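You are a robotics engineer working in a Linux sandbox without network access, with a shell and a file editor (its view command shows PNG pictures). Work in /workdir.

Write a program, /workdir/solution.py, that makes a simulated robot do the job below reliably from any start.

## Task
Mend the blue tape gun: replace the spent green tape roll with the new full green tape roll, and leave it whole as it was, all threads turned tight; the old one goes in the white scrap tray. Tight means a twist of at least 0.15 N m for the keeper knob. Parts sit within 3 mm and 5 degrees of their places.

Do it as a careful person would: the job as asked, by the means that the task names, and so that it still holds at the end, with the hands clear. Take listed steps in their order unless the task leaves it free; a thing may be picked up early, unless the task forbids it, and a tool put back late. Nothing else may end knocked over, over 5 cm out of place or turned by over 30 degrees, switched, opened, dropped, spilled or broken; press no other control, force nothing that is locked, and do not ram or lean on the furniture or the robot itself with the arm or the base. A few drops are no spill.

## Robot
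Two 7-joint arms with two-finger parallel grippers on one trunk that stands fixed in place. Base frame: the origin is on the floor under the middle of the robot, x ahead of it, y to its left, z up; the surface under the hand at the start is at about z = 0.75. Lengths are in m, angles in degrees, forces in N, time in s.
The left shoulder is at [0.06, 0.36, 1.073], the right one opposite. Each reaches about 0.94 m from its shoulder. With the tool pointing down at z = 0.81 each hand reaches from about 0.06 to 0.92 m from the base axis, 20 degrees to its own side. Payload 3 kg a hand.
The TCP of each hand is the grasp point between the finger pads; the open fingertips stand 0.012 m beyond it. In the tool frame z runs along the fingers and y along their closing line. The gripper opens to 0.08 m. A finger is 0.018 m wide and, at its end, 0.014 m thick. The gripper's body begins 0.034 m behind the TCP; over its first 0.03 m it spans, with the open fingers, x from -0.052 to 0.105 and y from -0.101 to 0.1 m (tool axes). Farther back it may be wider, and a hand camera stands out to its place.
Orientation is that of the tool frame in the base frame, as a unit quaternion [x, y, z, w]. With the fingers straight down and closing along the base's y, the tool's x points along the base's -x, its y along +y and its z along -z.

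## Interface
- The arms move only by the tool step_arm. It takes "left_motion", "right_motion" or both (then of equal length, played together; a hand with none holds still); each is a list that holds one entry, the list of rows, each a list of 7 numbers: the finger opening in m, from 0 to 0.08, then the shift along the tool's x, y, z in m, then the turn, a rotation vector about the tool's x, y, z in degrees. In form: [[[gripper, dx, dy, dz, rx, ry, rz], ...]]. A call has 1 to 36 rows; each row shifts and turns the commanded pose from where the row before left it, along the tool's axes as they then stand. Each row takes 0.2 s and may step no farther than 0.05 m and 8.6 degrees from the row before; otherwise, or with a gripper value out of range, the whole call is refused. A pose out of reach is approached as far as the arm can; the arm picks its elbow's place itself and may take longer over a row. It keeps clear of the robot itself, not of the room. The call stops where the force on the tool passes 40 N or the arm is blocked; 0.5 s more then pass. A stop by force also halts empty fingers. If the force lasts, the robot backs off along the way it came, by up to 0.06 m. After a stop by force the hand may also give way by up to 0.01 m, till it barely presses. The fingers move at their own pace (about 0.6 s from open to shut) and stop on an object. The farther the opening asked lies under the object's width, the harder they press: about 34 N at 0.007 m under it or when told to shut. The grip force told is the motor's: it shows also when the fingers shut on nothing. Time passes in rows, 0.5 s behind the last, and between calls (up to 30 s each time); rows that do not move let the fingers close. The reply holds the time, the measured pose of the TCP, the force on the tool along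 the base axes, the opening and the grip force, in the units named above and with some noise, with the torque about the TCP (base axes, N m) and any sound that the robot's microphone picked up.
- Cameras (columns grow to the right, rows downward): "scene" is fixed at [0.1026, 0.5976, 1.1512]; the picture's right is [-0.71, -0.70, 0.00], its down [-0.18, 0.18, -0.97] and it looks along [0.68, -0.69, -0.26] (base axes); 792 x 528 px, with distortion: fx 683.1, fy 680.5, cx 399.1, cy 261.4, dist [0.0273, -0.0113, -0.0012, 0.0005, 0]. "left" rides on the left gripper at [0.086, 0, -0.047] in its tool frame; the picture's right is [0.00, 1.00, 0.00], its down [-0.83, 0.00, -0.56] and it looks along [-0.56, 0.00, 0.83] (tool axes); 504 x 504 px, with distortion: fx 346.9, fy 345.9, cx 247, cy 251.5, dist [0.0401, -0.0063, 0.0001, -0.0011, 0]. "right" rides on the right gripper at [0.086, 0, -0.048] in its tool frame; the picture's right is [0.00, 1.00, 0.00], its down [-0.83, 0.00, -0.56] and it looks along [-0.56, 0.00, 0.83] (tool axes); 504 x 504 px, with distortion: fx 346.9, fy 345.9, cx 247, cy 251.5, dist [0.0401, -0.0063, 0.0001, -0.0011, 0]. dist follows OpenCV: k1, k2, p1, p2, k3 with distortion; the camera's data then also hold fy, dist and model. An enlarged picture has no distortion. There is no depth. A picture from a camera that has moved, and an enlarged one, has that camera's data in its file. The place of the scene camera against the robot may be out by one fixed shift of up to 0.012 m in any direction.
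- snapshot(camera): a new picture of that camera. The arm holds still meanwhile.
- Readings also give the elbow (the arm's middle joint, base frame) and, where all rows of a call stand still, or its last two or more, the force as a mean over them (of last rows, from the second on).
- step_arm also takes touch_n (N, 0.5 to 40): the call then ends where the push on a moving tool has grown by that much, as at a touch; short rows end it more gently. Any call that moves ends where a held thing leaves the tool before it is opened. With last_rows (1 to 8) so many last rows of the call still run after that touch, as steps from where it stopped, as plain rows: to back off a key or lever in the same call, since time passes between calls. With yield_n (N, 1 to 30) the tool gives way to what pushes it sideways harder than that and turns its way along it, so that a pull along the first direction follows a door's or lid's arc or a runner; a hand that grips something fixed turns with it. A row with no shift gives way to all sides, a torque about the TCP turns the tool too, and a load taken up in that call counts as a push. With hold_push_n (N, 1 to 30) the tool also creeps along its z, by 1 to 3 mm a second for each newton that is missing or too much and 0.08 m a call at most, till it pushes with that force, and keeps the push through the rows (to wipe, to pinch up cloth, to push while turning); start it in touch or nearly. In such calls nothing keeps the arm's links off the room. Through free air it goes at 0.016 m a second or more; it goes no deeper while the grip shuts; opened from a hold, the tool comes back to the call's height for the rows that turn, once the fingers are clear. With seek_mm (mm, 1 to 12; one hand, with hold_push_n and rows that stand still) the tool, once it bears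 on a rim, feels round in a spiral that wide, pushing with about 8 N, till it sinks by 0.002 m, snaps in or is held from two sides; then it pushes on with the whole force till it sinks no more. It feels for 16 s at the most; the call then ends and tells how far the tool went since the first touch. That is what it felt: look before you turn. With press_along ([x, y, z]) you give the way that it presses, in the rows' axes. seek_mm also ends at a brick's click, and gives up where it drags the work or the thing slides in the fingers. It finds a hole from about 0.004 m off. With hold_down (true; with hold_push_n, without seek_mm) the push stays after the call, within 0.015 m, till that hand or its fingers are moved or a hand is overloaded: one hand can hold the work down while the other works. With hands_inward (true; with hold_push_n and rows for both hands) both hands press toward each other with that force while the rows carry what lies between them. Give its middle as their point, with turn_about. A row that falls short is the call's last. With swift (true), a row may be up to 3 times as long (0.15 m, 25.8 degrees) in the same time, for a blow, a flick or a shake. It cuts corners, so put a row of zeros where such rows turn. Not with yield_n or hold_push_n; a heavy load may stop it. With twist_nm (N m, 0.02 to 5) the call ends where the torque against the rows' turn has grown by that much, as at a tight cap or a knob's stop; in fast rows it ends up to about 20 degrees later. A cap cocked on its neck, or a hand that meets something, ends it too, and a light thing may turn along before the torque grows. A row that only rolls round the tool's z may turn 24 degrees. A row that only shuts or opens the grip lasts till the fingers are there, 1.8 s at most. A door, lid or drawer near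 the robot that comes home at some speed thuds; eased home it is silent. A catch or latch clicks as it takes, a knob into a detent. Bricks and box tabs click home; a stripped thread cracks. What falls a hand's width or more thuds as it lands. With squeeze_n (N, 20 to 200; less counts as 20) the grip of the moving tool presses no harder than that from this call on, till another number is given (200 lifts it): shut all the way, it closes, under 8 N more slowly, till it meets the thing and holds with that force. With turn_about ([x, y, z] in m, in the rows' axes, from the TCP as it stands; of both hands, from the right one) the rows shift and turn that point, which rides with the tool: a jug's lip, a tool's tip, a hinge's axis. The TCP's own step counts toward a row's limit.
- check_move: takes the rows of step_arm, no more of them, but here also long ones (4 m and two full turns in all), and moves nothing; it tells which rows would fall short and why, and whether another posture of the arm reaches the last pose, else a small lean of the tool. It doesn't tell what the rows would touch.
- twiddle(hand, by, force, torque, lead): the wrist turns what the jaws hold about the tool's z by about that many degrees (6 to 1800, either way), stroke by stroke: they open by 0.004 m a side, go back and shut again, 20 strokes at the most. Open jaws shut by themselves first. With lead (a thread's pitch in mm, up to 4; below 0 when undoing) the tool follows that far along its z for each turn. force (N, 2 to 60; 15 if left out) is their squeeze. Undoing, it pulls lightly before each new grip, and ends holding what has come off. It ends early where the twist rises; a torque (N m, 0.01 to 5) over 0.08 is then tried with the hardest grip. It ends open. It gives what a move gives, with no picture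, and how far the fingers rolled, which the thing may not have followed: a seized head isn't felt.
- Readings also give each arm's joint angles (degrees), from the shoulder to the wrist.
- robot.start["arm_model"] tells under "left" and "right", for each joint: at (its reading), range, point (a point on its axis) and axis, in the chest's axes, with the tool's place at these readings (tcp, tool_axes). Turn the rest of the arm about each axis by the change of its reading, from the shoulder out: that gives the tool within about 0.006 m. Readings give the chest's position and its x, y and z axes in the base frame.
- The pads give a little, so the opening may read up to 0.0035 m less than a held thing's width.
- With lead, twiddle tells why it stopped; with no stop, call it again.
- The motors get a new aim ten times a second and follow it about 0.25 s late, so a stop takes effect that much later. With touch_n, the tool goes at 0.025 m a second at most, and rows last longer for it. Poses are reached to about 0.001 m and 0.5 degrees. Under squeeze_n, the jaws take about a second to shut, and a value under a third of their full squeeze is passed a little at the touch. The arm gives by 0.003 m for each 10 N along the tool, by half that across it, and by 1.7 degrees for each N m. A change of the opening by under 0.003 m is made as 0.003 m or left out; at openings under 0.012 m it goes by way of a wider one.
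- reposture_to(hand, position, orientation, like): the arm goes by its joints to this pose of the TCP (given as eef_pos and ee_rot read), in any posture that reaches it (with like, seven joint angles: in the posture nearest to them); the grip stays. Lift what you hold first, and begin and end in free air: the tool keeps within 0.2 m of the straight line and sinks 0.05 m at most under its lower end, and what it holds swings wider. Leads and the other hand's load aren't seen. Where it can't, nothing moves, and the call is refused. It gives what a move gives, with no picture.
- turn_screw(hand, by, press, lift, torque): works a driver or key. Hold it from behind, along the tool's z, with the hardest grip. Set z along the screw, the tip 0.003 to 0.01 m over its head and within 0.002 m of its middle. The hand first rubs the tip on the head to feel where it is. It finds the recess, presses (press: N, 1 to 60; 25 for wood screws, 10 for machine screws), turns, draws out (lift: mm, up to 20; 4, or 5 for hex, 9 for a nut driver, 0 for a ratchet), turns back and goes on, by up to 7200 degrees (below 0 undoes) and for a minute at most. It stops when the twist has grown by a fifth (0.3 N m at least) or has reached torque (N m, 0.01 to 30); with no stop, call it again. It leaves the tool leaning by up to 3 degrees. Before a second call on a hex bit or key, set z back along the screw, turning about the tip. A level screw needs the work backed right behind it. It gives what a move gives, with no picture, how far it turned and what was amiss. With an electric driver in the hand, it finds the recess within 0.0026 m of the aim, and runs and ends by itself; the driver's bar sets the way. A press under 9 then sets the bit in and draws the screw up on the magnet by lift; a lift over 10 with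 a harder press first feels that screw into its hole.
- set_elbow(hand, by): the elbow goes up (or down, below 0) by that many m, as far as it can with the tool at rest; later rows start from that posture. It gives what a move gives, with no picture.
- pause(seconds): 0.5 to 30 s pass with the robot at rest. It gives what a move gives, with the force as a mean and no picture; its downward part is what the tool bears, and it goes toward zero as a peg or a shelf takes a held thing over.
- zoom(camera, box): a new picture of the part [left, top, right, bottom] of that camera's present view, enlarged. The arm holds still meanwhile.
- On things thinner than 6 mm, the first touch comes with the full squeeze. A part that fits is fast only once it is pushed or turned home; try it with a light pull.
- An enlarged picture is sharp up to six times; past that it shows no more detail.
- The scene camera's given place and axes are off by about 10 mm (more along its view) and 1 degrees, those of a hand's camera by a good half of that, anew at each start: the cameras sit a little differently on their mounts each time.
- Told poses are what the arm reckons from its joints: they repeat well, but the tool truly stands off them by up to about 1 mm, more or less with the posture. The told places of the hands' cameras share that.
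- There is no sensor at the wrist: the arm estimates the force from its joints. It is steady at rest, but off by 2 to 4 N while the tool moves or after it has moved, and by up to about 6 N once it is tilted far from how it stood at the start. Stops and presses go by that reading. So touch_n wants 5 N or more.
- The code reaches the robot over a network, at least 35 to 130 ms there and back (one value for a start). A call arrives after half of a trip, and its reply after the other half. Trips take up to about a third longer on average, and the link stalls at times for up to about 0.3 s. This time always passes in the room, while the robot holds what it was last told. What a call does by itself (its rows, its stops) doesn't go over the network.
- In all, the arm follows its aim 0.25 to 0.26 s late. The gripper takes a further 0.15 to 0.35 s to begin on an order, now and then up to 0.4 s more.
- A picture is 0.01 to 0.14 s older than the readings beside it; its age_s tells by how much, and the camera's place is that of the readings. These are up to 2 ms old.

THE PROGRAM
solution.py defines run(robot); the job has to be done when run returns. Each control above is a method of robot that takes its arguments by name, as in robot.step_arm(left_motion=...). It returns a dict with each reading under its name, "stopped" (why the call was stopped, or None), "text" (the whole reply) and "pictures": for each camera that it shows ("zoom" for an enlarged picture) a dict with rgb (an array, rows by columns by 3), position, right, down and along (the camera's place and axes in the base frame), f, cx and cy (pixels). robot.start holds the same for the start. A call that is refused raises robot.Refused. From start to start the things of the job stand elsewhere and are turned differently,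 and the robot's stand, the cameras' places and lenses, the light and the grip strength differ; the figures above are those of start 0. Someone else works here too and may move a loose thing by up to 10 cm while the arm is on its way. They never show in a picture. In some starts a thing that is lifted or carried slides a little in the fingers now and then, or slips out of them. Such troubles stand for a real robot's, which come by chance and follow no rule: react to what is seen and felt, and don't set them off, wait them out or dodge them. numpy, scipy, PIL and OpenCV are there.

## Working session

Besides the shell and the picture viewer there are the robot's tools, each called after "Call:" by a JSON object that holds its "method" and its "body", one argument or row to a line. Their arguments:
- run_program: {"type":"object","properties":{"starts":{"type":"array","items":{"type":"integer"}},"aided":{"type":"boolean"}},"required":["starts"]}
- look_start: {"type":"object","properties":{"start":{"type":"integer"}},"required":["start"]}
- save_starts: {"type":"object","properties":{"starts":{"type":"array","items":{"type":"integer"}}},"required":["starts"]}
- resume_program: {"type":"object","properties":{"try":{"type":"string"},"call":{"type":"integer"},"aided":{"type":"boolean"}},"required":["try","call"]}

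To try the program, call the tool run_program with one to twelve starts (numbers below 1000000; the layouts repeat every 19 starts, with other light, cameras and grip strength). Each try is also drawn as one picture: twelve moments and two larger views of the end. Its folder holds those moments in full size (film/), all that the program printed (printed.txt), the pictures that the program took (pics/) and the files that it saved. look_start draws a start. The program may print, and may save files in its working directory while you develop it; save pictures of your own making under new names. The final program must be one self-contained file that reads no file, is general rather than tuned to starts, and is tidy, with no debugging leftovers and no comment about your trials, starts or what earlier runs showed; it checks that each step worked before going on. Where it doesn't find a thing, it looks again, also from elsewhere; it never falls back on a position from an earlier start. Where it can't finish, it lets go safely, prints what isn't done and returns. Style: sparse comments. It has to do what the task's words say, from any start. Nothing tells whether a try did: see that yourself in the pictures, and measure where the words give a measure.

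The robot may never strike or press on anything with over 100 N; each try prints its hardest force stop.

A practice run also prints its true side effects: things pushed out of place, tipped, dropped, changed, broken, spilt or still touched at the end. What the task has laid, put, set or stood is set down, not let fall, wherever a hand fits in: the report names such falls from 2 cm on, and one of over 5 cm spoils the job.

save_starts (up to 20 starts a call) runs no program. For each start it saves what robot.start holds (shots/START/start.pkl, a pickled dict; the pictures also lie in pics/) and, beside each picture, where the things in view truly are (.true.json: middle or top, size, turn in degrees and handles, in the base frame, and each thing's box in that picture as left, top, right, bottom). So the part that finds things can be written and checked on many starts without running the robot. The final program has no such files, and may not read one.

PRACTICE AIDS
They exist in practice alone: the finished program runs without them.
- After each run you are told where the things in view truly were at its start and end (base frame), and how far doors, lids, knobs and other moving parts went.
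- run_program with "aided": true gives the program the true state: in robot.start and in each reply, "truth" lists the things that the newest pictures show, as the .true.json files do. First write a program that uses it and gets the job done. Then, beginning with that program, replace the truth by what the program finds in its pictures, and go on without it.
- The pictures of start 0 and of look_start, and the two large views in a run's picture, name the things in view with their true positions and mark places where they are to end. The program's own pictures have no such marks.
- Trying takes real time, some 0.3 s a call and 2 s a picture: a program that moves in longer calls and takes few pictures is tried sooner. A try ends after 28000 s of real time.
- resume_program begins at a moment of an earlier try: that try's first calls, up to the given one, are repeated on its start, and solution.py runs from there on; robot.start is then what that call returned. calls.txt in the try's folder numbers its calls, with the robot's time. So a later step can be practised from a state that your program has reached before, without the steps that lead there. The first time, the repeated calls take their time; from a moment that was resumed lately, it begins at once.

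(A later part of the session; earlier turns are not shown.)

Call:
{"method": "run_program", "body": {
  "starts": [132,133,134,135,136,137,138,139,140,141,142,143]
}}

```text
start 132: the program ran to its end; ended at 623 s after 199 calls; force stops 0; side effects: none; picture: runs/046_start132/film.png
truly, at the start (base frame, m): blue tape gun middle [0.636, 0.003, 0.792], turned -87.0 degrees; full green tape roll middle [0.743, 0.407, 0.774], turned -65.0 degrees; keeper knob middle [0.601, -0.066, 0.822], turned -87.0 degrees; spent green tape roll middle [0.601, -0.066, 0.787], turned -87.0 degrees; white scrap tray top [0.528, -0.251, 0.754], turned -67.0 degrees; marker pen middle [0.515, 0.12, 0.759], turned -86.0 degrees; ball of used tape middle [0.528, 0.235, 0.762], turned 10.0 degrees; ball of used tape middle [0.582, 0.325, 0.762], turned -40.0 degrees; white scrap tray middle [0.528, -0.251, 0.767], turned -67.0 degrees; ball of used tape middle [0.502, 0.385, 0.762], turned -90.0 degrees; empty tape core middle [0.538, 0.49, 0.774], turned -50.0 degrees
truly, at the end (base frame, m): blue tape gun middle [0.625, -0.007, 0.792], turned -92.0 degrees; full green tape roll middle [0.585, -0.073, 0.787], turned -110.0 degrees; keeper knob middle [0.585, -0.073, 0.822], turned -142.0 degrees; spent green tape roll middle [0.537, -0.251, 0.778], turned -91.0 degrees; white scrap tray top [0.528, -0.251, 0.754], turned -67.0 degrees; ball of used tape middle [0.502, 0.385, 0.762], turned -90.0 degrees; empty tape core middle [0.538, 0.49, 0.774], turned -50.0 degrees; ball of used tape middle [0.582, 0.325, 0.762], turned -40.0 degrees; ball of used tape middle [0.528, 0.235, 0.762], turned 10.0 degrees; white scrap tray middle [0.528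, -0.251, 0.767], turned -67.0 degrees; marker pen middle [0.515, 0.12, 0.759], turned -86.0 degrees
truly, parts that move: tape turns from 0 (shut) to 75 (open) degrees: 0 at the start, 0 to 0 on the way, 0 at the end; tape turns from 0 (shut) to 75 (open) degrees: 0 at the start, 0 to 0 on the way, 0 at the end; tape turns from 0 (shut) to 75 (open) degrees: 0 at the start, 0 to 0 on the way, 0 at the end; tape turns from 0 (shut) to 75 (open) degrees: 0 at the start, 0 to 0 on the way, 0 at the end; tape turns from 0 (shut) to 75 (open) degrees: 0 at the start, 0 to 0 on the way, 0 at the end; tape turns from 0 (shut) to 75 (open) degrees: 0 at the start, 0 to 0 on the way, 0 at the end; tape turns from 0 (shut) to 75 (open) degrees: 0 at the start, 0 to 0 on the way, 0 at the end; tape turns from 0 (shut) to 75 (open) degrees: 0 at the start, 0 to 0 on the way, 0 at the end

start 133: the program ran to its end; ended at 619 s after 200 calls; force stops 0; side effects: none; picture: runs/046_start133/film.png
truly, at the start (base frame, m): blue tape gun middle [0.741, -0.011, 0.792], turned -91.0 degrees; full green tape roll middle [0.863, 0.311, 0.774], turned 111.0 degrees; keeper knob middle [0.702, -0.077, 0.822], turned -91.0 degrees; spent green tape roll middle [0.702, -0.077, 0.787], turned -91.0 degrees; white scrap tray top [0.659, -0.278, 0.754], turned -101.0 degrees; ball of used tape middle [0.628, 0.185, 0.762], turned 10.0 degrees; ball of used tape middle [0.682, 0.275, 0.762], turned -40.0 degrees; ball of used tape middle [0.602, 0.335, 0.762], turned -90.0 degrees; white scrap tray middle [0.659, -0.278, 0.767], turned -101.0 degrees; marker pen middle [0.615, 0.07, 0.759], turned -86.0 degrees; empty tape core middle [0.638, 0.44, 0.774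], turned -50.0 degrees
truly, at the end (base frame, m): blue tape gun middle [0.732, -0.021, 0.792], turned -93.0 degrees; full green tape roll middle [0.69, -0.086, 0.787], turned 68.0 degrees; keeper knob middle [0.69, -0.087, 0.822], turned -167.0 degrees; spent green tape roll middle [0.664, -0.278, 0.778], turned -92.0 degrees; white scrap tray top [0.659, -0.278, 0.754], turned -101.0 degrees; ball of used tape middle [0.602, 0.335, 0.762], turned -90.0 degrees; empty tape core middle [0.638, 0.44, 0.774], turned -50.0 degrees; ball of used tape middle [0.682, 0.275, 0.762], turned -40.0 degrees; ball of used tape middle [0.628, 0.185, 0.762], turned 10.0 degrees; white scrap tray middle [0.659, -0.278, 0.767], turned -101.0 degrees; marker pen middle [0.615, 0.07, 0.759], turned -86.0 degrees
truly, parts that move: tape turns from 0 (shut) to 75 (open) degrees: 0 at the start, 0 to 0 on the way, 0 at the end; tape turns from 0 (shut) to 75 (open) degrees: 0 at the start, 0 to 0 on the way, 0 at the end; tape turns from 0 (shut) to 75 (open) degrees: 0 at the start, 0 to 0 on the way, 0 at the end; tape turns from 0 (shut) to 75 (open) degrees: 0 at the start, 0 to 0 on the way, 0 at the end; tape turns from 0 (shut) to 75 (open) degrees: 0 at the start, 0 to 0 on the way, 0 at the end; tape turns from 0 (shut) to 75 (open) degrees: 0 at the start, 0 to 0 on the way, 0 at the end; tape turns from 0 (shut) to 75 (open) degrees: 0 at the start, 0 to 0 on the way, 0 at the end; tape turns from 0 (shut) to 75 (open) degrees: 0 at the start, 0 to 0 on the way, 0 at the end

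start 134: the program ran to its end; ended at 644 s after 219 calls; force stops 0; side effects: none; picture: runs/046_start134/film.png
truly, at the start (base frame, m): blue tape gun middle [0.793, -0.078, 0.792], turned -84.0 degrees; full green tape roll middle [0.898, 0.238, 0.774], turned -100.0 degrees; keeper knob middle [0.762, -0.149, 0.822], turned -84.0 degrees; spent green tape roll middle [0.762, -0.149, 0.787], turned -84.0 degrees; white scrap tray top [0.714, -0.323, 0.754], turned -98.0 degrees; ball of used tape middle [0.678, 0.135, 0.762], turned 10.0 degrees; ball of used tape middle [0.732, 0.225, 0.762], turned -40.0 degrees; ball of used tape middle [0.652, 0.285, 0.762], turned -90.0 degrees; marker pen middle [0.665, 0.02, 0.759], turned -86.0 degrees; empty tape core middle [0.688, 0.39, 0.774], turned -50.0 degrees; white scrap tray middle [0.714, -0.323, 0.767], turned -98.0 degrees
truly, at the end (base frame, m): blue tape gun middle [0.785, -0.088, 0.792], turned -86.0 degrees; full green tape roll middle [0.752, -0.157, 0.787], turned -126.0 degrees; keeper knob middle [0.752, -0.158, 0.822], turned -155.0 degrees; spent green tape roll middle [0.723, -0.323, 0.778], turned -88.0 degrees; white scrap tray top [0.714, -0.323, 0.754], turned -98.0 degrees; empty tape core middle [0.688, 0.39, 0.774], turned -50.0 degrees; ball of used tape middle [0.652, 0.285, 0.762], turned -90.0 degrees; ball of used tape middle [0.732, 0.225, 0.762], turned -40.0 degrees; ball of used tape middle [0.678, 0.135, 0.762], turned 10.0 degrees; white scrap tray middle [0.714, -0.323, 0.767], turned -98.0 degrees; half used brown tape roll middle [0.697, 0.645, 0.774], turned -90.0 degrees
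truly, parts that move: tape gun brake nut turns from 0 (shut) to 180 (open) degrees: 0 at the start, 0 to 0 on the way, 0 at the end; tape gun hub turns from 0 (shut) to 360 (open) degrees: -0 at the start, -0 to -0 on the way, -0 at the end; tape gun guide turns from 0 (shut) to 45 (open) degrees: -0 at the start, -0 to -0 on the way, -0 at the end; tape turns from 0 (shut) to 75 (open) degrees: 0 at the start, 0 to 0 on the way, 0 at the end; tape turns from 0 (shut) to 75 (open) degrees: 0 at the start, 0 to 0 on the way, 0 at the end; tape turns from 0 (shut) to 75 (open) degrees: 0 at the start, 0 to 0 on the way, 0 at the end; tape turns from 0 (shut) to 75 (open) degrees: 0 at the start, 0 to 0 on the way, 0 at the end; tape turns from 0 (shut) to 75 (open) degrees: 0 at the start, 0 to 0 on the way, 0 at the end

start 135: the program ran to its end; ended at 630 s after 221 calls; force stops 0; side effects: none; picture: runs/046_start135/film.png
truly, at the start (base frame, m): blue tape gun middle [0.639, -0.027, 0.792], turned -89.0 degrees; full green tape roll middle [0.677, 0.27, 0.774], turned -85.0 degrees; keeper knob middle [0.601, -0.095, 0.822], turned -89.0 degrees; spent green tape roll middle [0.601, -0.095, 0.787], turned -89.0 degrees; white scrap tray top [0.555, -0.298, 0.754], turned -69.0 degrees; ball of used tape middle [0.528, 0.185, 0.762], turned 10.0 degrees; ball of used tape middle [0.582, 0.275, 0.762], turned -40.0 degrees; white scrap tray middle [0.555, -0.298, 0.767], turned -69.0 degrees; ball of used tape middle [0.502, 0.335, 0.762], turned -90.0 degrees; marker pen middle [0.515, 0.07, 0.759], turned -86.0 degrees; empty tape core middle [0.538, 0.44, 0.774], turned -50.0 degrees; tape middle [0.843, -0.226, 0.774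], turned to 0.0 degrees (shut 0.0, open 75.0); tape gun middle [0.881, 0.029, 0.78], turned -48.0 degrees; tape middle [0.845, -0.238, 0.774], turned to 0.0 degrees (shut 0.0, open 75.0); tape middle [0.844, -0.213, 0.774], turned to 0.0 degrees (shut 0.0, open 75.0); tape middle [0.851, -0.249, 0.774], turned to 0.0 degrees (shut 0.0, open 75.0)
truly, at the end (base frame, m): blue tape gun middle [0.635, -0.038, 0.792], turned -91.0 degrees; full green tape roll middle [0.596, -0.105, 0.787], turned -133.0 degrees; keeper knob middle [0.596, -0.105, 0.822], turned -143.0 degrees; spent green tape roll middle [0.562, -0.3, 0.778], turned -91.0 degrees; empty tape core middle [0.538, 0.44, 0.774], turned -50.0 degrees; ball of used tape middle [0.502, 0.335, 0.762], turned -90.0 degrees; ball of used tape middle [0.582, 0.275, 0.762], turned -40.0 degrees; ball of used tape middle [0.528, 0.185, 0.762], turned 10.0 degrees; white scrap tray middle [0.555, -0.298, 0.767], turned -69.0 degrees; marker pen middle [0.515, 0.07, 0.759], turned -86.0 degrees
truly, parts that move: tape turns from 0 (shut) to 75 (open) degrees: 0 at the start, 0 to 0 on the way, 0 at the end; tape turns from 0 (shut) to 75 (open) degrees: 0 at the start, 0 to 0 on the way, 0 at the end; tape turns from 0 (shut) to 75 (open) degrees: 0 at the start, 0 to 0 on the way, 0 at the end; tape turns from 0 (shut) to 75 (open) degrees: 0 at the start, 0 to 0 on the way, 0 at the end; tape turns from 0 (shut) to 75 (open) degrees: 0 at the start, 0 to 0 on the way, 0 at the end; tape turns from 0 (shut) to 75 (open) degrees: 0 at the start, 0 to 0 on the way, 0 at the end; tape turns from 0 (shut) to 75 (open) degrees: 0 at the start, 0 to 0 on the way, 0 at the end; tape turns from 0 (shut) to 75 (open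) degrees: 0 at the start, 0 to 0 on the way, 0 at the end

start 136: the program ran to its end; ended at 636 s after 209 calls; force stops 0; side effects: none; picture: runs/046_start136/film.png
truly, at the start (base frame, m): blue tape gun middle [0.686, -0.08, 0.792], turned -91.0 degrees; full green tape roll middle [0.75, 0.282, 0.774], turned -75.0 degrees; keeper knob middle [0.647, -0.146, 0.822], turned -91.0 degrees; spent green tape roll middle [0.647, -0.146, 0.787], turned -91.0 degrees; white scrap tray top [0.622, -0.357, 0.754], turned -115.0 degrees; white scrap tray middle [0.622, -0.357, 0.767], turned -115.0 degrees; ball of used tape middle [0.632, 0.225, 0.762], turned -40.0 degrees; ball of used tape middle [0.578, 0.135, 0.762], turned 10.0 degrees; ball of used tape middle [0.552, 0.285, 0.762], turned -90.0 degrees; marker pen middle [0.565, 0.02, 0.759], turned -86.0 degrees; empty tape core middle [0.588, 0.39, 0.774], turned -50.0 degrees
truly, at the end (base frame, m): blue tape gun middle [0.687, -0.085, 0.792], turned -92.0 degrees; full green tape roll middle [0.647, -0.15, 0.787], turned -119.0 degrees; keeper knob middle [0.646, -0.15, 0.822], turned -153.0 degrees; spent green tape roll middle [0.628, -0.355, 0.778], turned -90.0 degrees; white scrap tray top [0.622, -0.357, 0.754], turned -115.0 degrees; empty tape core middle [0.588, 0.39, 0.774], turned -50.0 degrees; ball of used tape middle [0.552, 0.285, 0.762], turned -90.0 degrees; ball of used tape middle [0.632, 0.225, 0.762], turned -40.0 degrees; white scrap tray middle [0.622, -0.357, 0.767], turned -115.0 degrees; ball of used tape middle [0.578, 0.135, 0.762], turned 10.0 degrees; half used brown tape roll middle [0.597, 0.645, 0.774], turned -90.0 degrees
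truly, parts that move: tape turns from 0 (shut) to 75 (open) degrees: 0 at the start, 0 to 0 on the way, 0 at the end; tape turns from 0 (shut) to 75 (open) degrees: 0 at the start, 0 to 0 on the way, 0 at the end; tape turns from 0 (shut) to 75 (open) degrees: 0 at the start, 0 to 0 on the way, 0 at the end; tape turns from 0 (shut) to 75 (open) degrees: 0 at the start, 0 to 0 on the way, 0 at the end; tape turns from 0 (shut) to 75 (open) degrees: 0 at the start, 0 to 0 on the way, 0 at the end; tape turns from 0 (shut) to 75 (open) degrees: 0 at the start, 0 to 0 on the way, 0 at the end; tape turns from 0 (shut) to 75 (open) degrees: 0 at the start, 0 to 0 on the way, 0 at the end; tape turns from 0 (shut) to 75 (open) degrees: 0 at the start, 0 to 0 on the way, 0 at the end

start 137: the program ran to its end; ended at 645 s after 209 calls; force stops 0; side effects: none; picture: runs/046_start137/film.png
truly, at the start (base frame, m): blue tape gun middle [0.7, 0.057, 0.792], turned -89.0 degrees; full green tape roll middle [0.778, 0.301, 0.774], turned 22.0 degrees; keeper knob middle [0.664, -0.011, 0.822], turned -89.0 degrees; spent green tape roll middle [0.664, -0.011, 0.787], turned -89.0 degrees; white scrap tray top [0.583, -0.268, 0.754], turned -73.0 degrees; white scrap tray middle [0.583, -0.268, 0.767], turned -73.0 degrees; ball of used tape middle [0.632, 0.275, 0.762], turned -40.0 degrees; ball of used tape middle [0.578, 0.185, 0.762], turned 10.0 degrees; ball of used tape middle [0.552, 0.335, 0.762], turned -90.0 degrees; marker pen middle [0.565, 0.07, 0.759], turned -86.0 degrees; empty tape core middle [0.588, 0.44, 0.774], turned -50.0 degrees; tape middle [0.893, -0.226, 0.774], turned to 0.0 degrees (shut 0.0, open 75.0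); tape middle [0.894, -0.213, 0.774], turned to 0.0 degrees (shut 0.0, open 75.0); tape middle [0.895, -0.238, 0.774], turned to 0.0 degrees (shut 0.0, open 75.0); tape middle [0.899, -0.202, 0.774], turned to 0.0 degrees (shut 0.0, open 75.0); tape middle [0.909, -0.259, 0.774], turned to 0.0 degrees (shut 0.0, open 75.0)
truly, at the end (base frame, m): blue tape gun middle [0.693, 0.047, 0.792], turned -93.0 degrees; full green tape roll middle [0.653, -0.018, 0.787], turned -26.0 degrees; keeper knob middle [0.651, -0.018, 0.822], turned -148.0 degrees; spent green tape roll middle [0.592, -0.27, 0.778], turned -92.0 degrees; white scrap tray top [0.583, -0.268, 0.754], turned -73.0 degrees; empty tape core middle [0.588, 0.44, 0.774], turned -50.0 degrees; ball of used tape middle [0.552, 0.335, 0.762], turned -90.0 degrees; ball of used tape middle [0.632, 0.275, 0.762], turned -40.0 degrees; ball of used tape middle [0.578, 0.185, 0.762], turned 10.0 degrees; white scrap tray middle [0.583, -0.268, 0.767], turned -73.0 degrees; marker pen middle [0.565, 0.07, 0.759], turned -86.0 degrees
truly, parts that move: tape turns from 0 (shut) to 75 (open) degrees: 0 at the start, 0 to 0 on the way, 0 at the end; tape turns from 0 (shut) to 75 (open) degrees: 0 at the start, 0 to 0 on the way, 0 at the end; tape turns from 0 (shut) to 75 (open) degrees: 0 at the start, 0 to 0 on the way, 0 at the end; tape turns from 0 (shut) to 75 (open) degrees: 0 at the start, 0 to 0 on the way, 0 at the end; tape turns from 0 (shut) to 75 (open) degrees: 0 at the start, 0 to 0 on the way, 0 at the end; tape turns from 0 (shut) to 75 (open) degrees: 0 at the start, 0 to 0 on the way, 0 at the end; tape turns from 0 (shut) to 75 (open) degrees: 0 at the start, 0 to 0 on the way, 0 at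 the end; tape turns from 0 (shut) to 75 (open) degrees: 0 at the start, 0 to 0 on the way, 0 at the end

start 138: the program ran to its end; ended at 660 s after 214 calls; force stops 0; side effects: none; picture: runs/046_start138/film.png
truly, at the start (base frame, m): blue tape gun middle [0.654, 0.039, 0.792], turned -90.0 degrees; full green tape roll middle [0.715, 0.376, 0.774], turned 27.0 degrees; keeper knob middle [0.616, -0.029, 0.822], turned -90.0 degrees; spent green tape roll middle [0.616, -0.029, 0.787], turned -90.0 degrees; white scrap tray top [0.529, -0.249, 0.754], turned -72.0 degrees; ball of used tape middle [0.582, 0.325, 0.762], turned -40.0 degrees; ball of used tape middle [0.528, 0.235, 0.762], turned 10.0 degrees; white scrap tray middle [0.529, -0.249, 0.767], turned -72.0 degrees; ball of used tape middle [0.502, 0.385, 0.762], turned -90.0 degrees; marker pen middle [0.515, 0.12, 0.759], turned -86.0 degrees; empty tape core middle [0.538, 0.49, 0.774], turned -50.0 degrees; tape gun middle [0.881, 0.079, 0.78], turned -48.0 degrees; tape middle [0.877, 0.013, 0.781], turned to 0.0 degrees (shut 0.0, open 75.0); tape middle [0.87, 0.003, 0.781], turned to 0.0 degrees (shut 0.0, open 75.0); tape middle [0.865, -0.008, 0.781], turned to 0.0 degrees (shut 0.0, open 75.0)
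truly, at the end (base frame, m): blue tape gun middle [0.691, 0.002, 0.792], turned -98.0 degrees; full green tape roll middle [0.645, -0.06, 0.787], turned -34.0 degrees; keeper knob middle [0.644, -0.06, 0.822], turned -148.0 degrees; spent green tape roll middle [0.537, -0.243, 0.778], turned -94.0 degrees; white scrap tray top [0.529, -0.249, 0.754], turned -72.0 degrees; ball of used tape middle [0.502, 0.385, 0.762], turned -90.0 degrees; empty tape core middle [0.538, 0.49, 0.774], turned -50.0 degrees; ball of used tape middle [0.582, 0.325, 0.762], turned -40.0 degrees; ball of used tape middle [0.528, 0.235, 0.762], turned 10.0 degrees; white scrap tray middle [0.529, -0.249, 0.767], turned -72.0 degrees; marker pen middle [0.515, 0.12, 0.759], turned -86.0 degrees
truly, parts that move: tape turns from 0 (shut) to 75 (open) degrees: 0 at the start, 0 to 0 on the way, 0 at the end; tape turns from 0 (shut) to 75 (open) degrees: 0 at the start, 0 to 0 on the way, 0 at the end; tape turns from 0 (shut) to 75 (open) degrees: 0 at the start, 0 to 0 on the way, 0 at the end; tape turns from 0 (shut) to 75 (open) degrees: 0 at the start, 0 to 0 on the way, 0 at the end; tape turns from 0 (shut) to 75 (open) degrees: 0 at the start, 0 to 0 on the way, 0 at the end; tape turns from 0 (shut) to 75 (open) degrees: 0 at the start, 0 to 0 on the way, 0 at the end; tape turns from 0 (shut) to 75 (open) degrees: 0 at the start, 0 to 0 on the way, 0 at the end; tape turns from 0 (shut) to 75 (open) degrees: 0 at the start, 0 to 0 on the way, 0 at the end

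start 139: the program ran to its end; ended at 630 s after 204 calls; force stops 0; side effects: none; picture: runs/046_start139/film.png
truly, at the start (base frame, m): blue tape gun middle [0.66, -0.178, 0.792], turned -90.0 degrees; full green tape roll middle [0.753, 0.175, 0.774], turned 50.0 degrees; keeper knob middle [0.622, -0.246, 0.822], turned -90.0 degrees; spent green tape roll middle [0.622, -0.246, 0.787], turned -90.0 degrees; white scrap tray top [0.572, -0.461, 0.754], turned -111.0 degrees; ball of used tape middle [0.528, 0.035, 0.762], turned 10.0 degrees; ball of used tape middle [0.582, 0.125, 0.762], turned -40.0 degrees; marker pen middle [0.515, -0.08, 0.759], turned -86.0 degrees; ball of used tape middle [0.502, 0.185, 0.762], turned -90.0 degrees; white scrap tray middle [0.572, -0.461, 0.767], turned -111.0 degrees; empty tape core middle [0.538, 0.29, 0.774], turned -50.0 degrees; tape gun middle [0.881, -0.121, 0.78], turned -48.0 degrees
truly, at the end (base frame, m): blue tape gun middle [0.649, -0.186, 0.792], turned -96.0 degrees; full green tape roll middle [0.604, -0.249, 0.787], turned 17.0 degrees; keeper knob middle [0.604, -0.249, 0.822], turned -166.0 degrees; spent green tape roll middle [0.579, -0.459, 0.778], turned -90.0 degrees; empty tape core middle [0.538, 0.29, 0.774], turned -50.0 degrees; white scrap tray middle [0.572, -0.461, 0.767], turned -111.0 degrees; half used brown tape roll middle [0.547, 0.545, 0.774], turned -90.0 degrees; ball of used tape middle [0.502, 0.185, 0.762], turned -90.0 degrees; ball of used tape middle [0.582, 0.125, 0.762], turned -40.0 degrees
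truly, parts that move: tape turns from 0 (shut) to 75 (open) degrees: 0 at the start, 0 to 0 on the way, 0 at the end; tape turns from 0 (shut) to 75 (open) degrees: 0 at the start, 0 to 0 on the way, 0 at the end; tape turns from 0 (shut) to 75 (open) degrees: 0 at the start, 0 to 0 on the way, 0 at the end; tape turns from 0 (shut) to 75 (open) degrees: 0 at the start, 0 to 0 on the way, 0 at the end; tape turns from 0 (shut) to 75 (open) degrees: 0 at the start, 0 to 0 on the way, 0 at the end; tape turns from 0 (shut) to 75 (open) degrees: 0 at the start, 0 to 0 on the way, 0 at the end; tape turns from 0 (shut) to 75 (open) degrees: 0 at the start, 0 to 0 on the way, 0 at the end; tape turns from 0 (shut) to 75 (open) degrees: 0 at the start, 0 to 0 on the way, 0 at the end

start 140: the program ran to its end; ended at 610 s after 199 calls; force stops 0; side effects: none; picture: runs/046_start140/film.png
truly, at the start (base frame, m): blue tape gun middle [0.655, -0.132, 0.792], turned -89.0 degrees; full green tape roll middle [0.762, 0.247, 0.774], turned 145.0 degrees; keeper knob middle [0.618, -0.2, 0.822], turned -89.0 degrees; spent green tape roll middle [0.618, -0.2, 0.787], turned -89.0 degrees; white scrap tray top [0.566, -0.391, 0.754], turned -75.0 degrees; ball of used tape middle [0.528, 0.085, 0.762], turned 10.0 degrees; ball of used tape middle [0.582, 0.175, 0.762], turned -40.0 degrees; white scrap tray middle [0.566, -0.391, 0.767], turned -75.0 degrees; ball of used tape middle [0.502, 0.235, 0.762], turned -90.0 degrees; marker pen middle [0.515, -0.03, 0.759], turned -86.0 degrees; empty tape core middle [0.538, 0.34, 0.774], turned -50.0 degrees; tape middle [0.843, -0.326, 0.774], turned to 0.0 degrees (shut 0.0, open 75.0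); tape middle [0.845, -0.338, 0.774], turned to 0.0 degrees (shut 0.0, open 75.0); tape middle [0.844, -0.313, 0.774], turned to 0.0 degrees (shut 0.0, open 75.0); tape middle [0.851, -0.349, 0.774], turned to 0.0 degrees (shut 0.0, open 75.0); tape middle [0.857, -0.292, 0.774], turned to 0.0 degrees (shut 0.0, open 75.0)
truly, at the end (base frame, m): blue tape gun middle [0.647, -0.141, 0.792], turned -92.0 degrees; full green tape roll middle [0.607, -0.206, 0.787], turned 109.0 degrees; keeper knob middle [0.607, -0.207, 0.822], turned -161.0 degrees; spent green tape roll middle [0.573, -0.391, 0.778], turned -90.0 degrees; empty tape core middle [0.538, 0.34, 0.774], turned -50.0 degrees; ball of used tape middle [0.502, 0.235, 0.762], turned -90.0 degrees; white scrap tray middle [0.566, -0.391, 0.767], turned -75.0 degrees; half used brown tape roll middle [0.547, 0.595, 0.774], turned -90.0 degrees; ball of used tape middle [0.582, 0.175, 0.762], turned -40.0 degrees; ball of used tape middle [0.528, 0.085, 0.762], turned 10.0 degrees
truly, parts that move: tape turns from 0 (shut) to 75 (open) degrees: 0 at the start, 0 to 0 on the way, 0 at the end; tape turns from 0 (shut) to 75 (open) degrees: 0 at the start, 0 to 0 on the way, 0 at the end; tape turns from 0 (shut) to 75 (open) degrees: 0 at the start, 0 to 0 on the way, 0 at the end; tape turns from 0 (shut) to 75 (open) degrees: 0 at the start, 0 to 0 on the way, 0 at the end; tape turns from 0 (shut) to 75 (open) degrees: 0 at the start, 0 to 0 on the way, 0 at the end; tape turns from 0 (shut) to 75 (open) degrees: 0 at the start, 0 to 0 on the way, 0 at the end; tape turns from 0 (shut) to 75 (open) degrees: 0 at the start, 0 to 0 on the way, 0 at the end; tape turns from 0 (shut) to 75 (open) degrees: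 0 at the start, 0 to 0 on the way, 0 at the end

start 141: the program ran to its end; ended at 609 s after 205 calls; force stops 0; side effects: none; picture: runs/046_start141/film.png
truly, at the start (base frame, m): blue tape gun middle [0.703, -0.039, 0.792], turned -88.0 degrees; full green tape roll middle [0.733, 0.27, 0.774], turned -7.0 degrees; keeper knob middle [0.667, -0.107, 0.822], turned -88.0 degrees; spent green tape roll middle [0.667, -0.107, 0.787], turned -88.0 degrees; white scrap tray top [0.582, -0.308, 0.754], turned -113.0 degrees; white scrap tray middle [0.582, -0.308, 0.767], turned -113.0 degrees; ball of used tape middle [0.578, 0.185, 0.762], turned 10.0 degrees; ball of used tape middle [0.632, 0.275, 0.762], turned -40.0 degrees; tape middle [0.893, -0.226, 0.774], turned to 0.0 degrees (shut 0.0, open 75.0); tape middle [0.895, -0.238, 0.774], turned to 0.0 degrees (shut 0.0, open 75.0); tape middle [0.894, -0.213, 0.774], turned to 0.0 degrees (shut 0.0, open 75.0); marker pen middle [0.565, 0.07, 0.759], turned -86.0 degrees; tape middle [0.901, -0.249, 0.774], turned to 0.0 degrees (shut 0.0, open 75.0); tape middle [0.899, -0.201, 0.774], turned to 0.0 degrees (shut 0.0, open 75.0); ball of used tape middle [0.552, 0.335, 0.762], turned -90.0 degrees; tape middle [0.907, -0.192, 0.774], turned to 0.0 degrees (shut 0.0, open 75.0)
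truly, at the end (base frame, m): blue tape gun middle [0.691, -0.048, 0.792], turned -90.0 degrees; full green tape roll middle [0.653, -0.116, 0.787], turned -48.0 degrees; keeper knob middle [0.653, -0.115, 0.822], turned -158.0 degrees; spent green tape roll middle [0.593, -0.307, 0.778], turned -89.0 degrees; white scrap tray top [0.582, -0.308, 0.754], turned -113.0 degrees; ball of used tape middle [0.552, 0.335, 0.762], turned -90.0 degrees; ball of used tape middle [0.632, 0.275, 0.762], turned -40.0 degrees; ball of used tape middle [0.578, 0.185, 0.762], turned 10.0 degrees; white scrap tray middle [0.582, -0.308, 0.767], turned -113.0 degrees; marker pen middle [0.565, 0.07, 0.759], turned -86.0 degrees
truly, parts that move: tape turns from 0 (shut) to 75 (open) degrees: 0 at the start, 0 to 0 on the way, 0 at the end; tape turns from 0 (shut) to 75 (open) degrees: 0 at the start, 0 to 0 on the way, 0 at the end; tape turns from 0 (shut) to 75 (open) degrees: 0 at the start, 0 to 0 on the way, 0 at the end; tape turns from 0 (shut) to 75 (open) degrees: 0 at the start, 0 to 0 on the way, 0 at the end; tape turns from 0 (shut) to 75 (open) degrees: 0 at the start, 0 to 0 on the way, 0 at the end; tape turns from 0 (shut) to 75 (open) degrees: 0 at the start, 0 to 0 on the way, 0 at the end; tape turns from 0 (shut) to 75 (open) degrees: 0 at the start, 0 to 0 on the way, 0 at the end; tape turns from 0 (shut) to 75 (open) degrees: 0 at the start, 0 to 0 on the way, 0 at the end

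start 142: the program ran to its end; ended at 884 s after 292 calls; force stops 0; side effects: none; picture: runs/046_start142/film.png
truly, at the start (base frame, m): blue tape gun middle [0.8, -0.116, 0.792], turned -94.0 degrees; full green tape roll middle [0.857, 0.193, 0.774], turned -118.0 degrees; keeper knob middle [0.758, -0.181, 0.822], turned -94.0 degrees; spent green tape roll middle [0.758, -0.181, 0.787], turned -94.0 degrees; white scrap tray top [0.732, -0.406, 0.754], turned -83.0 degrees; ball of used tape middle [0.678, 0.085, 0.762], turned 10.0 degrees; ball of used tape middle [0.652, 0.235, 0.762], turned -90.0 degrees; marker pen middle [0.665, -0.03, 0.759], turned -86.0 degrees; ball of used tape middle [0.732, 0.175, 0.762], turned -40.0 degrees; empty tape core middle [0.688, 0.34, 0.774], turned -50.0 degrees; white scrap tray middle [0.732, -0.406, 0.767], turned -83.0 degrees
truly, at the end (base frame, m): blue tape gun middle [0.834, -0.092, 0.792], turned -74.0 degrees; full green tape roll middle [0.816, -0.167, 0.787], turned -143.0 degrees; keeper knob middle [0.817, -0.167, 0.822], turned 14.0 degrees; spent green tape roll middle [0.741, -0.403, 0.778], turned -72.0 degrees; white scrap tray top [0.732, -0.406, 0.754], turned -83.0 degrees; empty tape core middle [0.688, 0.34, 0.774], turned -50.0 degrees; ball of used tape middle [0.652, 0.235, 0.762], turned -90.0 degrees; half used brown tape roll middle [0.697, 0.595, 0.774], turned -90.0 degrees; white scrap tray middle [0.732, -0.406, 0.767], turned -83.0 degrees; ball of used tape middle [0.732, 0.175, 0.762], turned -40.0 degrees
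truly, parts that move: tape turns from 0 (shut) to 75 (open) degrees: 0 at the start, 0 to 0 on the way, 0 at the end; tape turns from 0 (shut) to 75 (open) degrees: 0 at the start, 0 to 0 on the way, 0 at the end; tape gun brake nut turns from 0 (shut) to 180 (open) degrees: 0 at the start, 0 to 0 on the way, 0 at the end; tape gun hub turns from 0 (shut) to 360 (open) degrees: -0 at the start, -0 to -0 on the way, -0 at the end; tape turns from 0 (shut) to 75 (open) degrees: 0 at the start, 0 to 0 on the way, 0 at the end; tape turns from 0 (shut) to 75 (open) degrees: 0 at the start, 0 to 0 on the way, 0 at the end; tape turns from 0 (shut) to 75 (open) degrees: 0 at the start, 0 to 0 on the way, 0 at the end; tape turns from 0 (shut) to 75 (open) degrees: 0 at the start, 0 to 0 on the way, 0 at the end

start 143: the program ran to its end; ended at 641 s after 200 calls; force stops 0; side effects: none; picture: runs/046_start143/film.png
truly, at the start (base frame, m): blue tape gun middle [0.706, -0.043, 0.792], turned -89.0 degrees; full green tape roll middle [0.799, 0.297, 0.774], turned -135.0 degrees; keeper knob middle [0.669, -0.111, 0.822], turned -89.0 degrees; spent green tape roll middle [0.669, -0.111, 0.787], turned -89.0 degrees; white scrap tray top [0.586, -0.293, 0.754], turned -94.0 degrees; ball of used tape middle [0.632, 0.225, 0.762], turned -40.0 degrees; ball of used tape middle [0.578, 0.135, 0.762], turned 10.0 degrees; white scrap tray middle [0.586, -0.293, 0.767], turned -94.0 degrees; ball of used tape middle [0.552, 0.285, 0.762], turned -90.0 degrees; marker pen middle [0.565, 0.02, 0.759], turned -86.0 degrees; empty tape core middle [0.588, 0.39, 0.774], turned -50.0 degrees; tape gun middle [0.931, -0.021, 0.78], turned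 -48.0 degrees; tape middle [0.927, -0.087, 0.781], turned to 0.0 degrees (shut 0.0, open 75.0)
truly, at the end (base frame, m): blue tape gun middle [0.704, -0.047, 0.792], turned -92.0 degrees; full green tape roll middle [0.664, -0.114, 0.787], turned -178.0 degrees; keeper knob middle [0.664, -0.114, 0.822], turned -163.0 degrees; spent green tape roll middle [0.594, -0.293, 0.778], turned -88.0 degrees; white scrap tray top [0.586, -0.293, 0.754], turned -94.0 degrees; empty tape core middle [0.588, 0.39, 0.774], turned -50.0 degrees; ball of used tape middle [0.552, 0.285, 0.762], turned -90.0 degrees; ball of used tape middle [0.632, 0.225, 0.762], turned -40.0 degrees; white scrap tray middle [0.586, -0.293, 0.767], turned -94.0 degrees; ball of used tape middle [0.578, 0.135, 0.762], turned 10.0 degrees; half used brown tape roll middle [0.597, 0.645, 0.774], turned -90.0 degrees
truly, parts that move: tape turns from 0 (shut) to 75 (open) degrees: 0 at the start, 0 to 0 on the way, 0 at the end; tape turns from 0 (shut) to 75 (open) degrees: 0 at the start, 0 to 0 on the way, 0 at the end; tape turns from 0 (shut) to 75 (open) degrees: 0 at the start, 0 to 0 on the way, 0 at the end; tape turns from 0 (shut) to 75 (open) degrees: 0 at the start, 0 to 0 on the way, 0 at the end; tape turns from 0 (shut) to 75 (open) degrees: 0 at the start, 0 to 0 on the way, 0 at the end; tape turns from 0 (shut) to 75 (open) degrees: 0 at the start, 0 to 0 on the way, 0 at the end; tape turns from 0 (shut) to 75 (open) degrees: 0 at the start, 0 to 0 on the way, 0 at the end; tape turns from 0 (shut) to 75 (open) degrees: 0 at the start, 0 to 0 on the way, 0 at the end
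```

```bash
cd /workdir; for s in 132 133 134 135 136 137 138 139 140 141 142 143; do r=runs/046_start$s; echo "$s printed=$(wc -c <$r/printed.txt) seek=$(grep -c seek_mm $r/log.txt) lost=$(grep -c 'left the tool' $r/log.txt) notsquare=$(grep -c 'sits_square False' $r/log.txt) $(grep -o 'since the first touch: [^]]*]' $r/log.txt | cut -d: -f2 | tr '\n' ' ')"; done
for s in 138 142; do echo == $s; grep -v match runs/046_start$s/log.txt | awk '/ look /{n=$1; w=$4} /circle (chroma|greener|red|warmer)/{ if (w ~ /survey|sight_hub/) print n, w, $2,$3,$4,$5,$6,$7,$8,$9}' | sed -E 's/\[([a-z_]+)\/[^ ]*\]/\1/' | awk '!s[$1]++' | cut -c1-90; done
```

```text
132 printed=0 seek=0 lost=0 notsquare=0 
133 printed=0 seek=1 lost=1 notsquare=0  [-0.0011, 0.0014, -0.0054] 
134 printed=0 seek=0 lost=0 notsquare=0 
135 printed=0 seek=0 lost=1 notsquare=0 
136 printed=0 seek=0 lost=0 notsquare=0 
137 printed=0 seek=0 lost=0 notsquare=0 
138 printed=0 seek=1 lost=0 notsquare=1  [-0.006, -0.0007, -0.0048] 
139 printed=0 seek=1 lost=0 notsquare=0  [-0.0018, -0.0006, -0.0053] 
140 printed=0 seek=0 lost=0 notsquare=0 
141 printed=0 seek=0 lost=0 notsquare=0 
142 printed=0 seek=1 lost=1 notsquare=1  [-0.0038, -0.0052, -0.0062] 
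143 printed=0 seek=1 lost=0 notsquare=0  [0.0, -0.0001, -0.0005] 
== 138
5 [survey] chroma [ 0.6226 -0.0313 0.8078] share 0.72 slant
7 [survey] chroma [ 0.6221 -0.0307 0.8089] share 0.74 slant
9 [survey] chroma [ 0.6228 -0.0305 0.8071] share 0.78 slant
12 [survey] chroma [ 0.6227 -0.0299 0.8078] share 0.84 slant
14 [survey] chroma [ 0.6189 -0.0203 0.808 ] share 0.88
16 [survey] chroma [ 0.6092 -0.0226 0.8085] share 0.97 slant
18 [survey] chroma [ 0.6092 -0.022 0.8082] share 0.97 slant
31 remove_knob chroma [ 0.6154 -0.0281 0.8142] share 0.89 slant
36 remove_knob chroma [ 0.6146 -0.0298 0.817 ] share 0.88
41 remove_knob chroma [ 0.6138 -0.0307 0.8203] share 0.88 slant
60 scrap_spent_roll red [ 0.6134 -0.0311 0.8116] share 0.81 slant
118 mount_full_roll warmer [ 0.6092 -0.0352 0.763 ] share 0.16
124 mount_full_roll warmer [ 0.6488 -0.0621 0.763 ] share 0.64
144 mount_full_roll greener [ 0.6505 -0.0624 0.8117] share 0.99 slant
156 refit_knob greener [ 0.6504 -0.0621 0.8113] share 0.98 slant
178 refit_knob chroma [ 0.6449 -0.0628 0.8182] share 0.95 slant
183 refit_knob chroma [ 0.6452 -0.0613 0.8151] share 0.96 slant
208 refit_knob chroma [ 0.6434 -0.0595 0.8144] share 0.97 slant
== 142
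5 [survey] chroma [ 0.7541 -0.1811 0.8131] share 0.93 slant
7 [survey] chroma [ 0.7535 -0.1808 0.8128] share 0.95 slant
9 [survey] chroma [ 0.7549 -0.182 0.8135] share 0.75 slant
12 [survey] chroma [ 0.7541 -0.1816 0.8133] share 0.86 slant
14 [survey] chroma [ 0.7591 -0.1853 0.8136] share 0.91 slant
16 [survey] chroma [ 0.7632 -0.1813 0.8137] share 0.97 slant
18 [survey] chroma [ 0.7637 -0.1814 0.8135] share 0.96 slant
31 remove_knob chroma [ 0.7597 -0.1809 0.8145] share 0.90 slant
36 remove_knob chroma [ 0.758 -0.182 0.8174] share 0.90 slant
41 remove_knob chroma [ 0.7582 -0.1823 0.8206] share 0.90 slant
68 remove_knob chroma [ 0.7564 -0.183 0.8219] share 0.90 slant
80 remove_knob chroma [ 0.7579 -0.1836 0.8222] share 0.89 slant
85 remove_knob chroma [ 0.7798 -0.1956 0.832 ] share 0.23
94 remove_knob chroma [ 0.8015 -0.1786 0.8224] share 0.87 slant
106 remove_knob chroma [ 0.8024 -0.1777 0.8224] share 0.86 slant
111 remove_knob chroma [ 0.8263 -0.1658 0.822 ] share 0.75
115 remove_knob chroma [ 0.8264 -0.1658 0.8228] share 0.87 slant
147 scrap_spent_roll red [ 0.8282 -0.1623 0.8121] share 0.92 slant
203 mount_full_roll warmer [ 0.8274 -0.1626 0.763 ] share 0.51
223 mount_full_roll greener [ 0.8272 -0.1618 0.8118] share 0.97 slant
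235 refit_knob greener [ 0.8278 -0.1618 0.8118] share 0.89 slant
257 refit_knob chroma [ 0.8193 -0.1666 0.8185] share 0.84 slant
259 refit_knob chroma [ 0.8188 -0.1668 0.8182] share 0.91 slant
264 refit_knob chroma [ 0.8173 -0.1676 0.8159] share 0.99 slant
269 refit_knob chroma [ 0.8182 -0.1678 0.8154] share 0.99 slant
286 refit_knob chroma [ 0.8178 -0.1675 0.8148] share 1.00 slant
```

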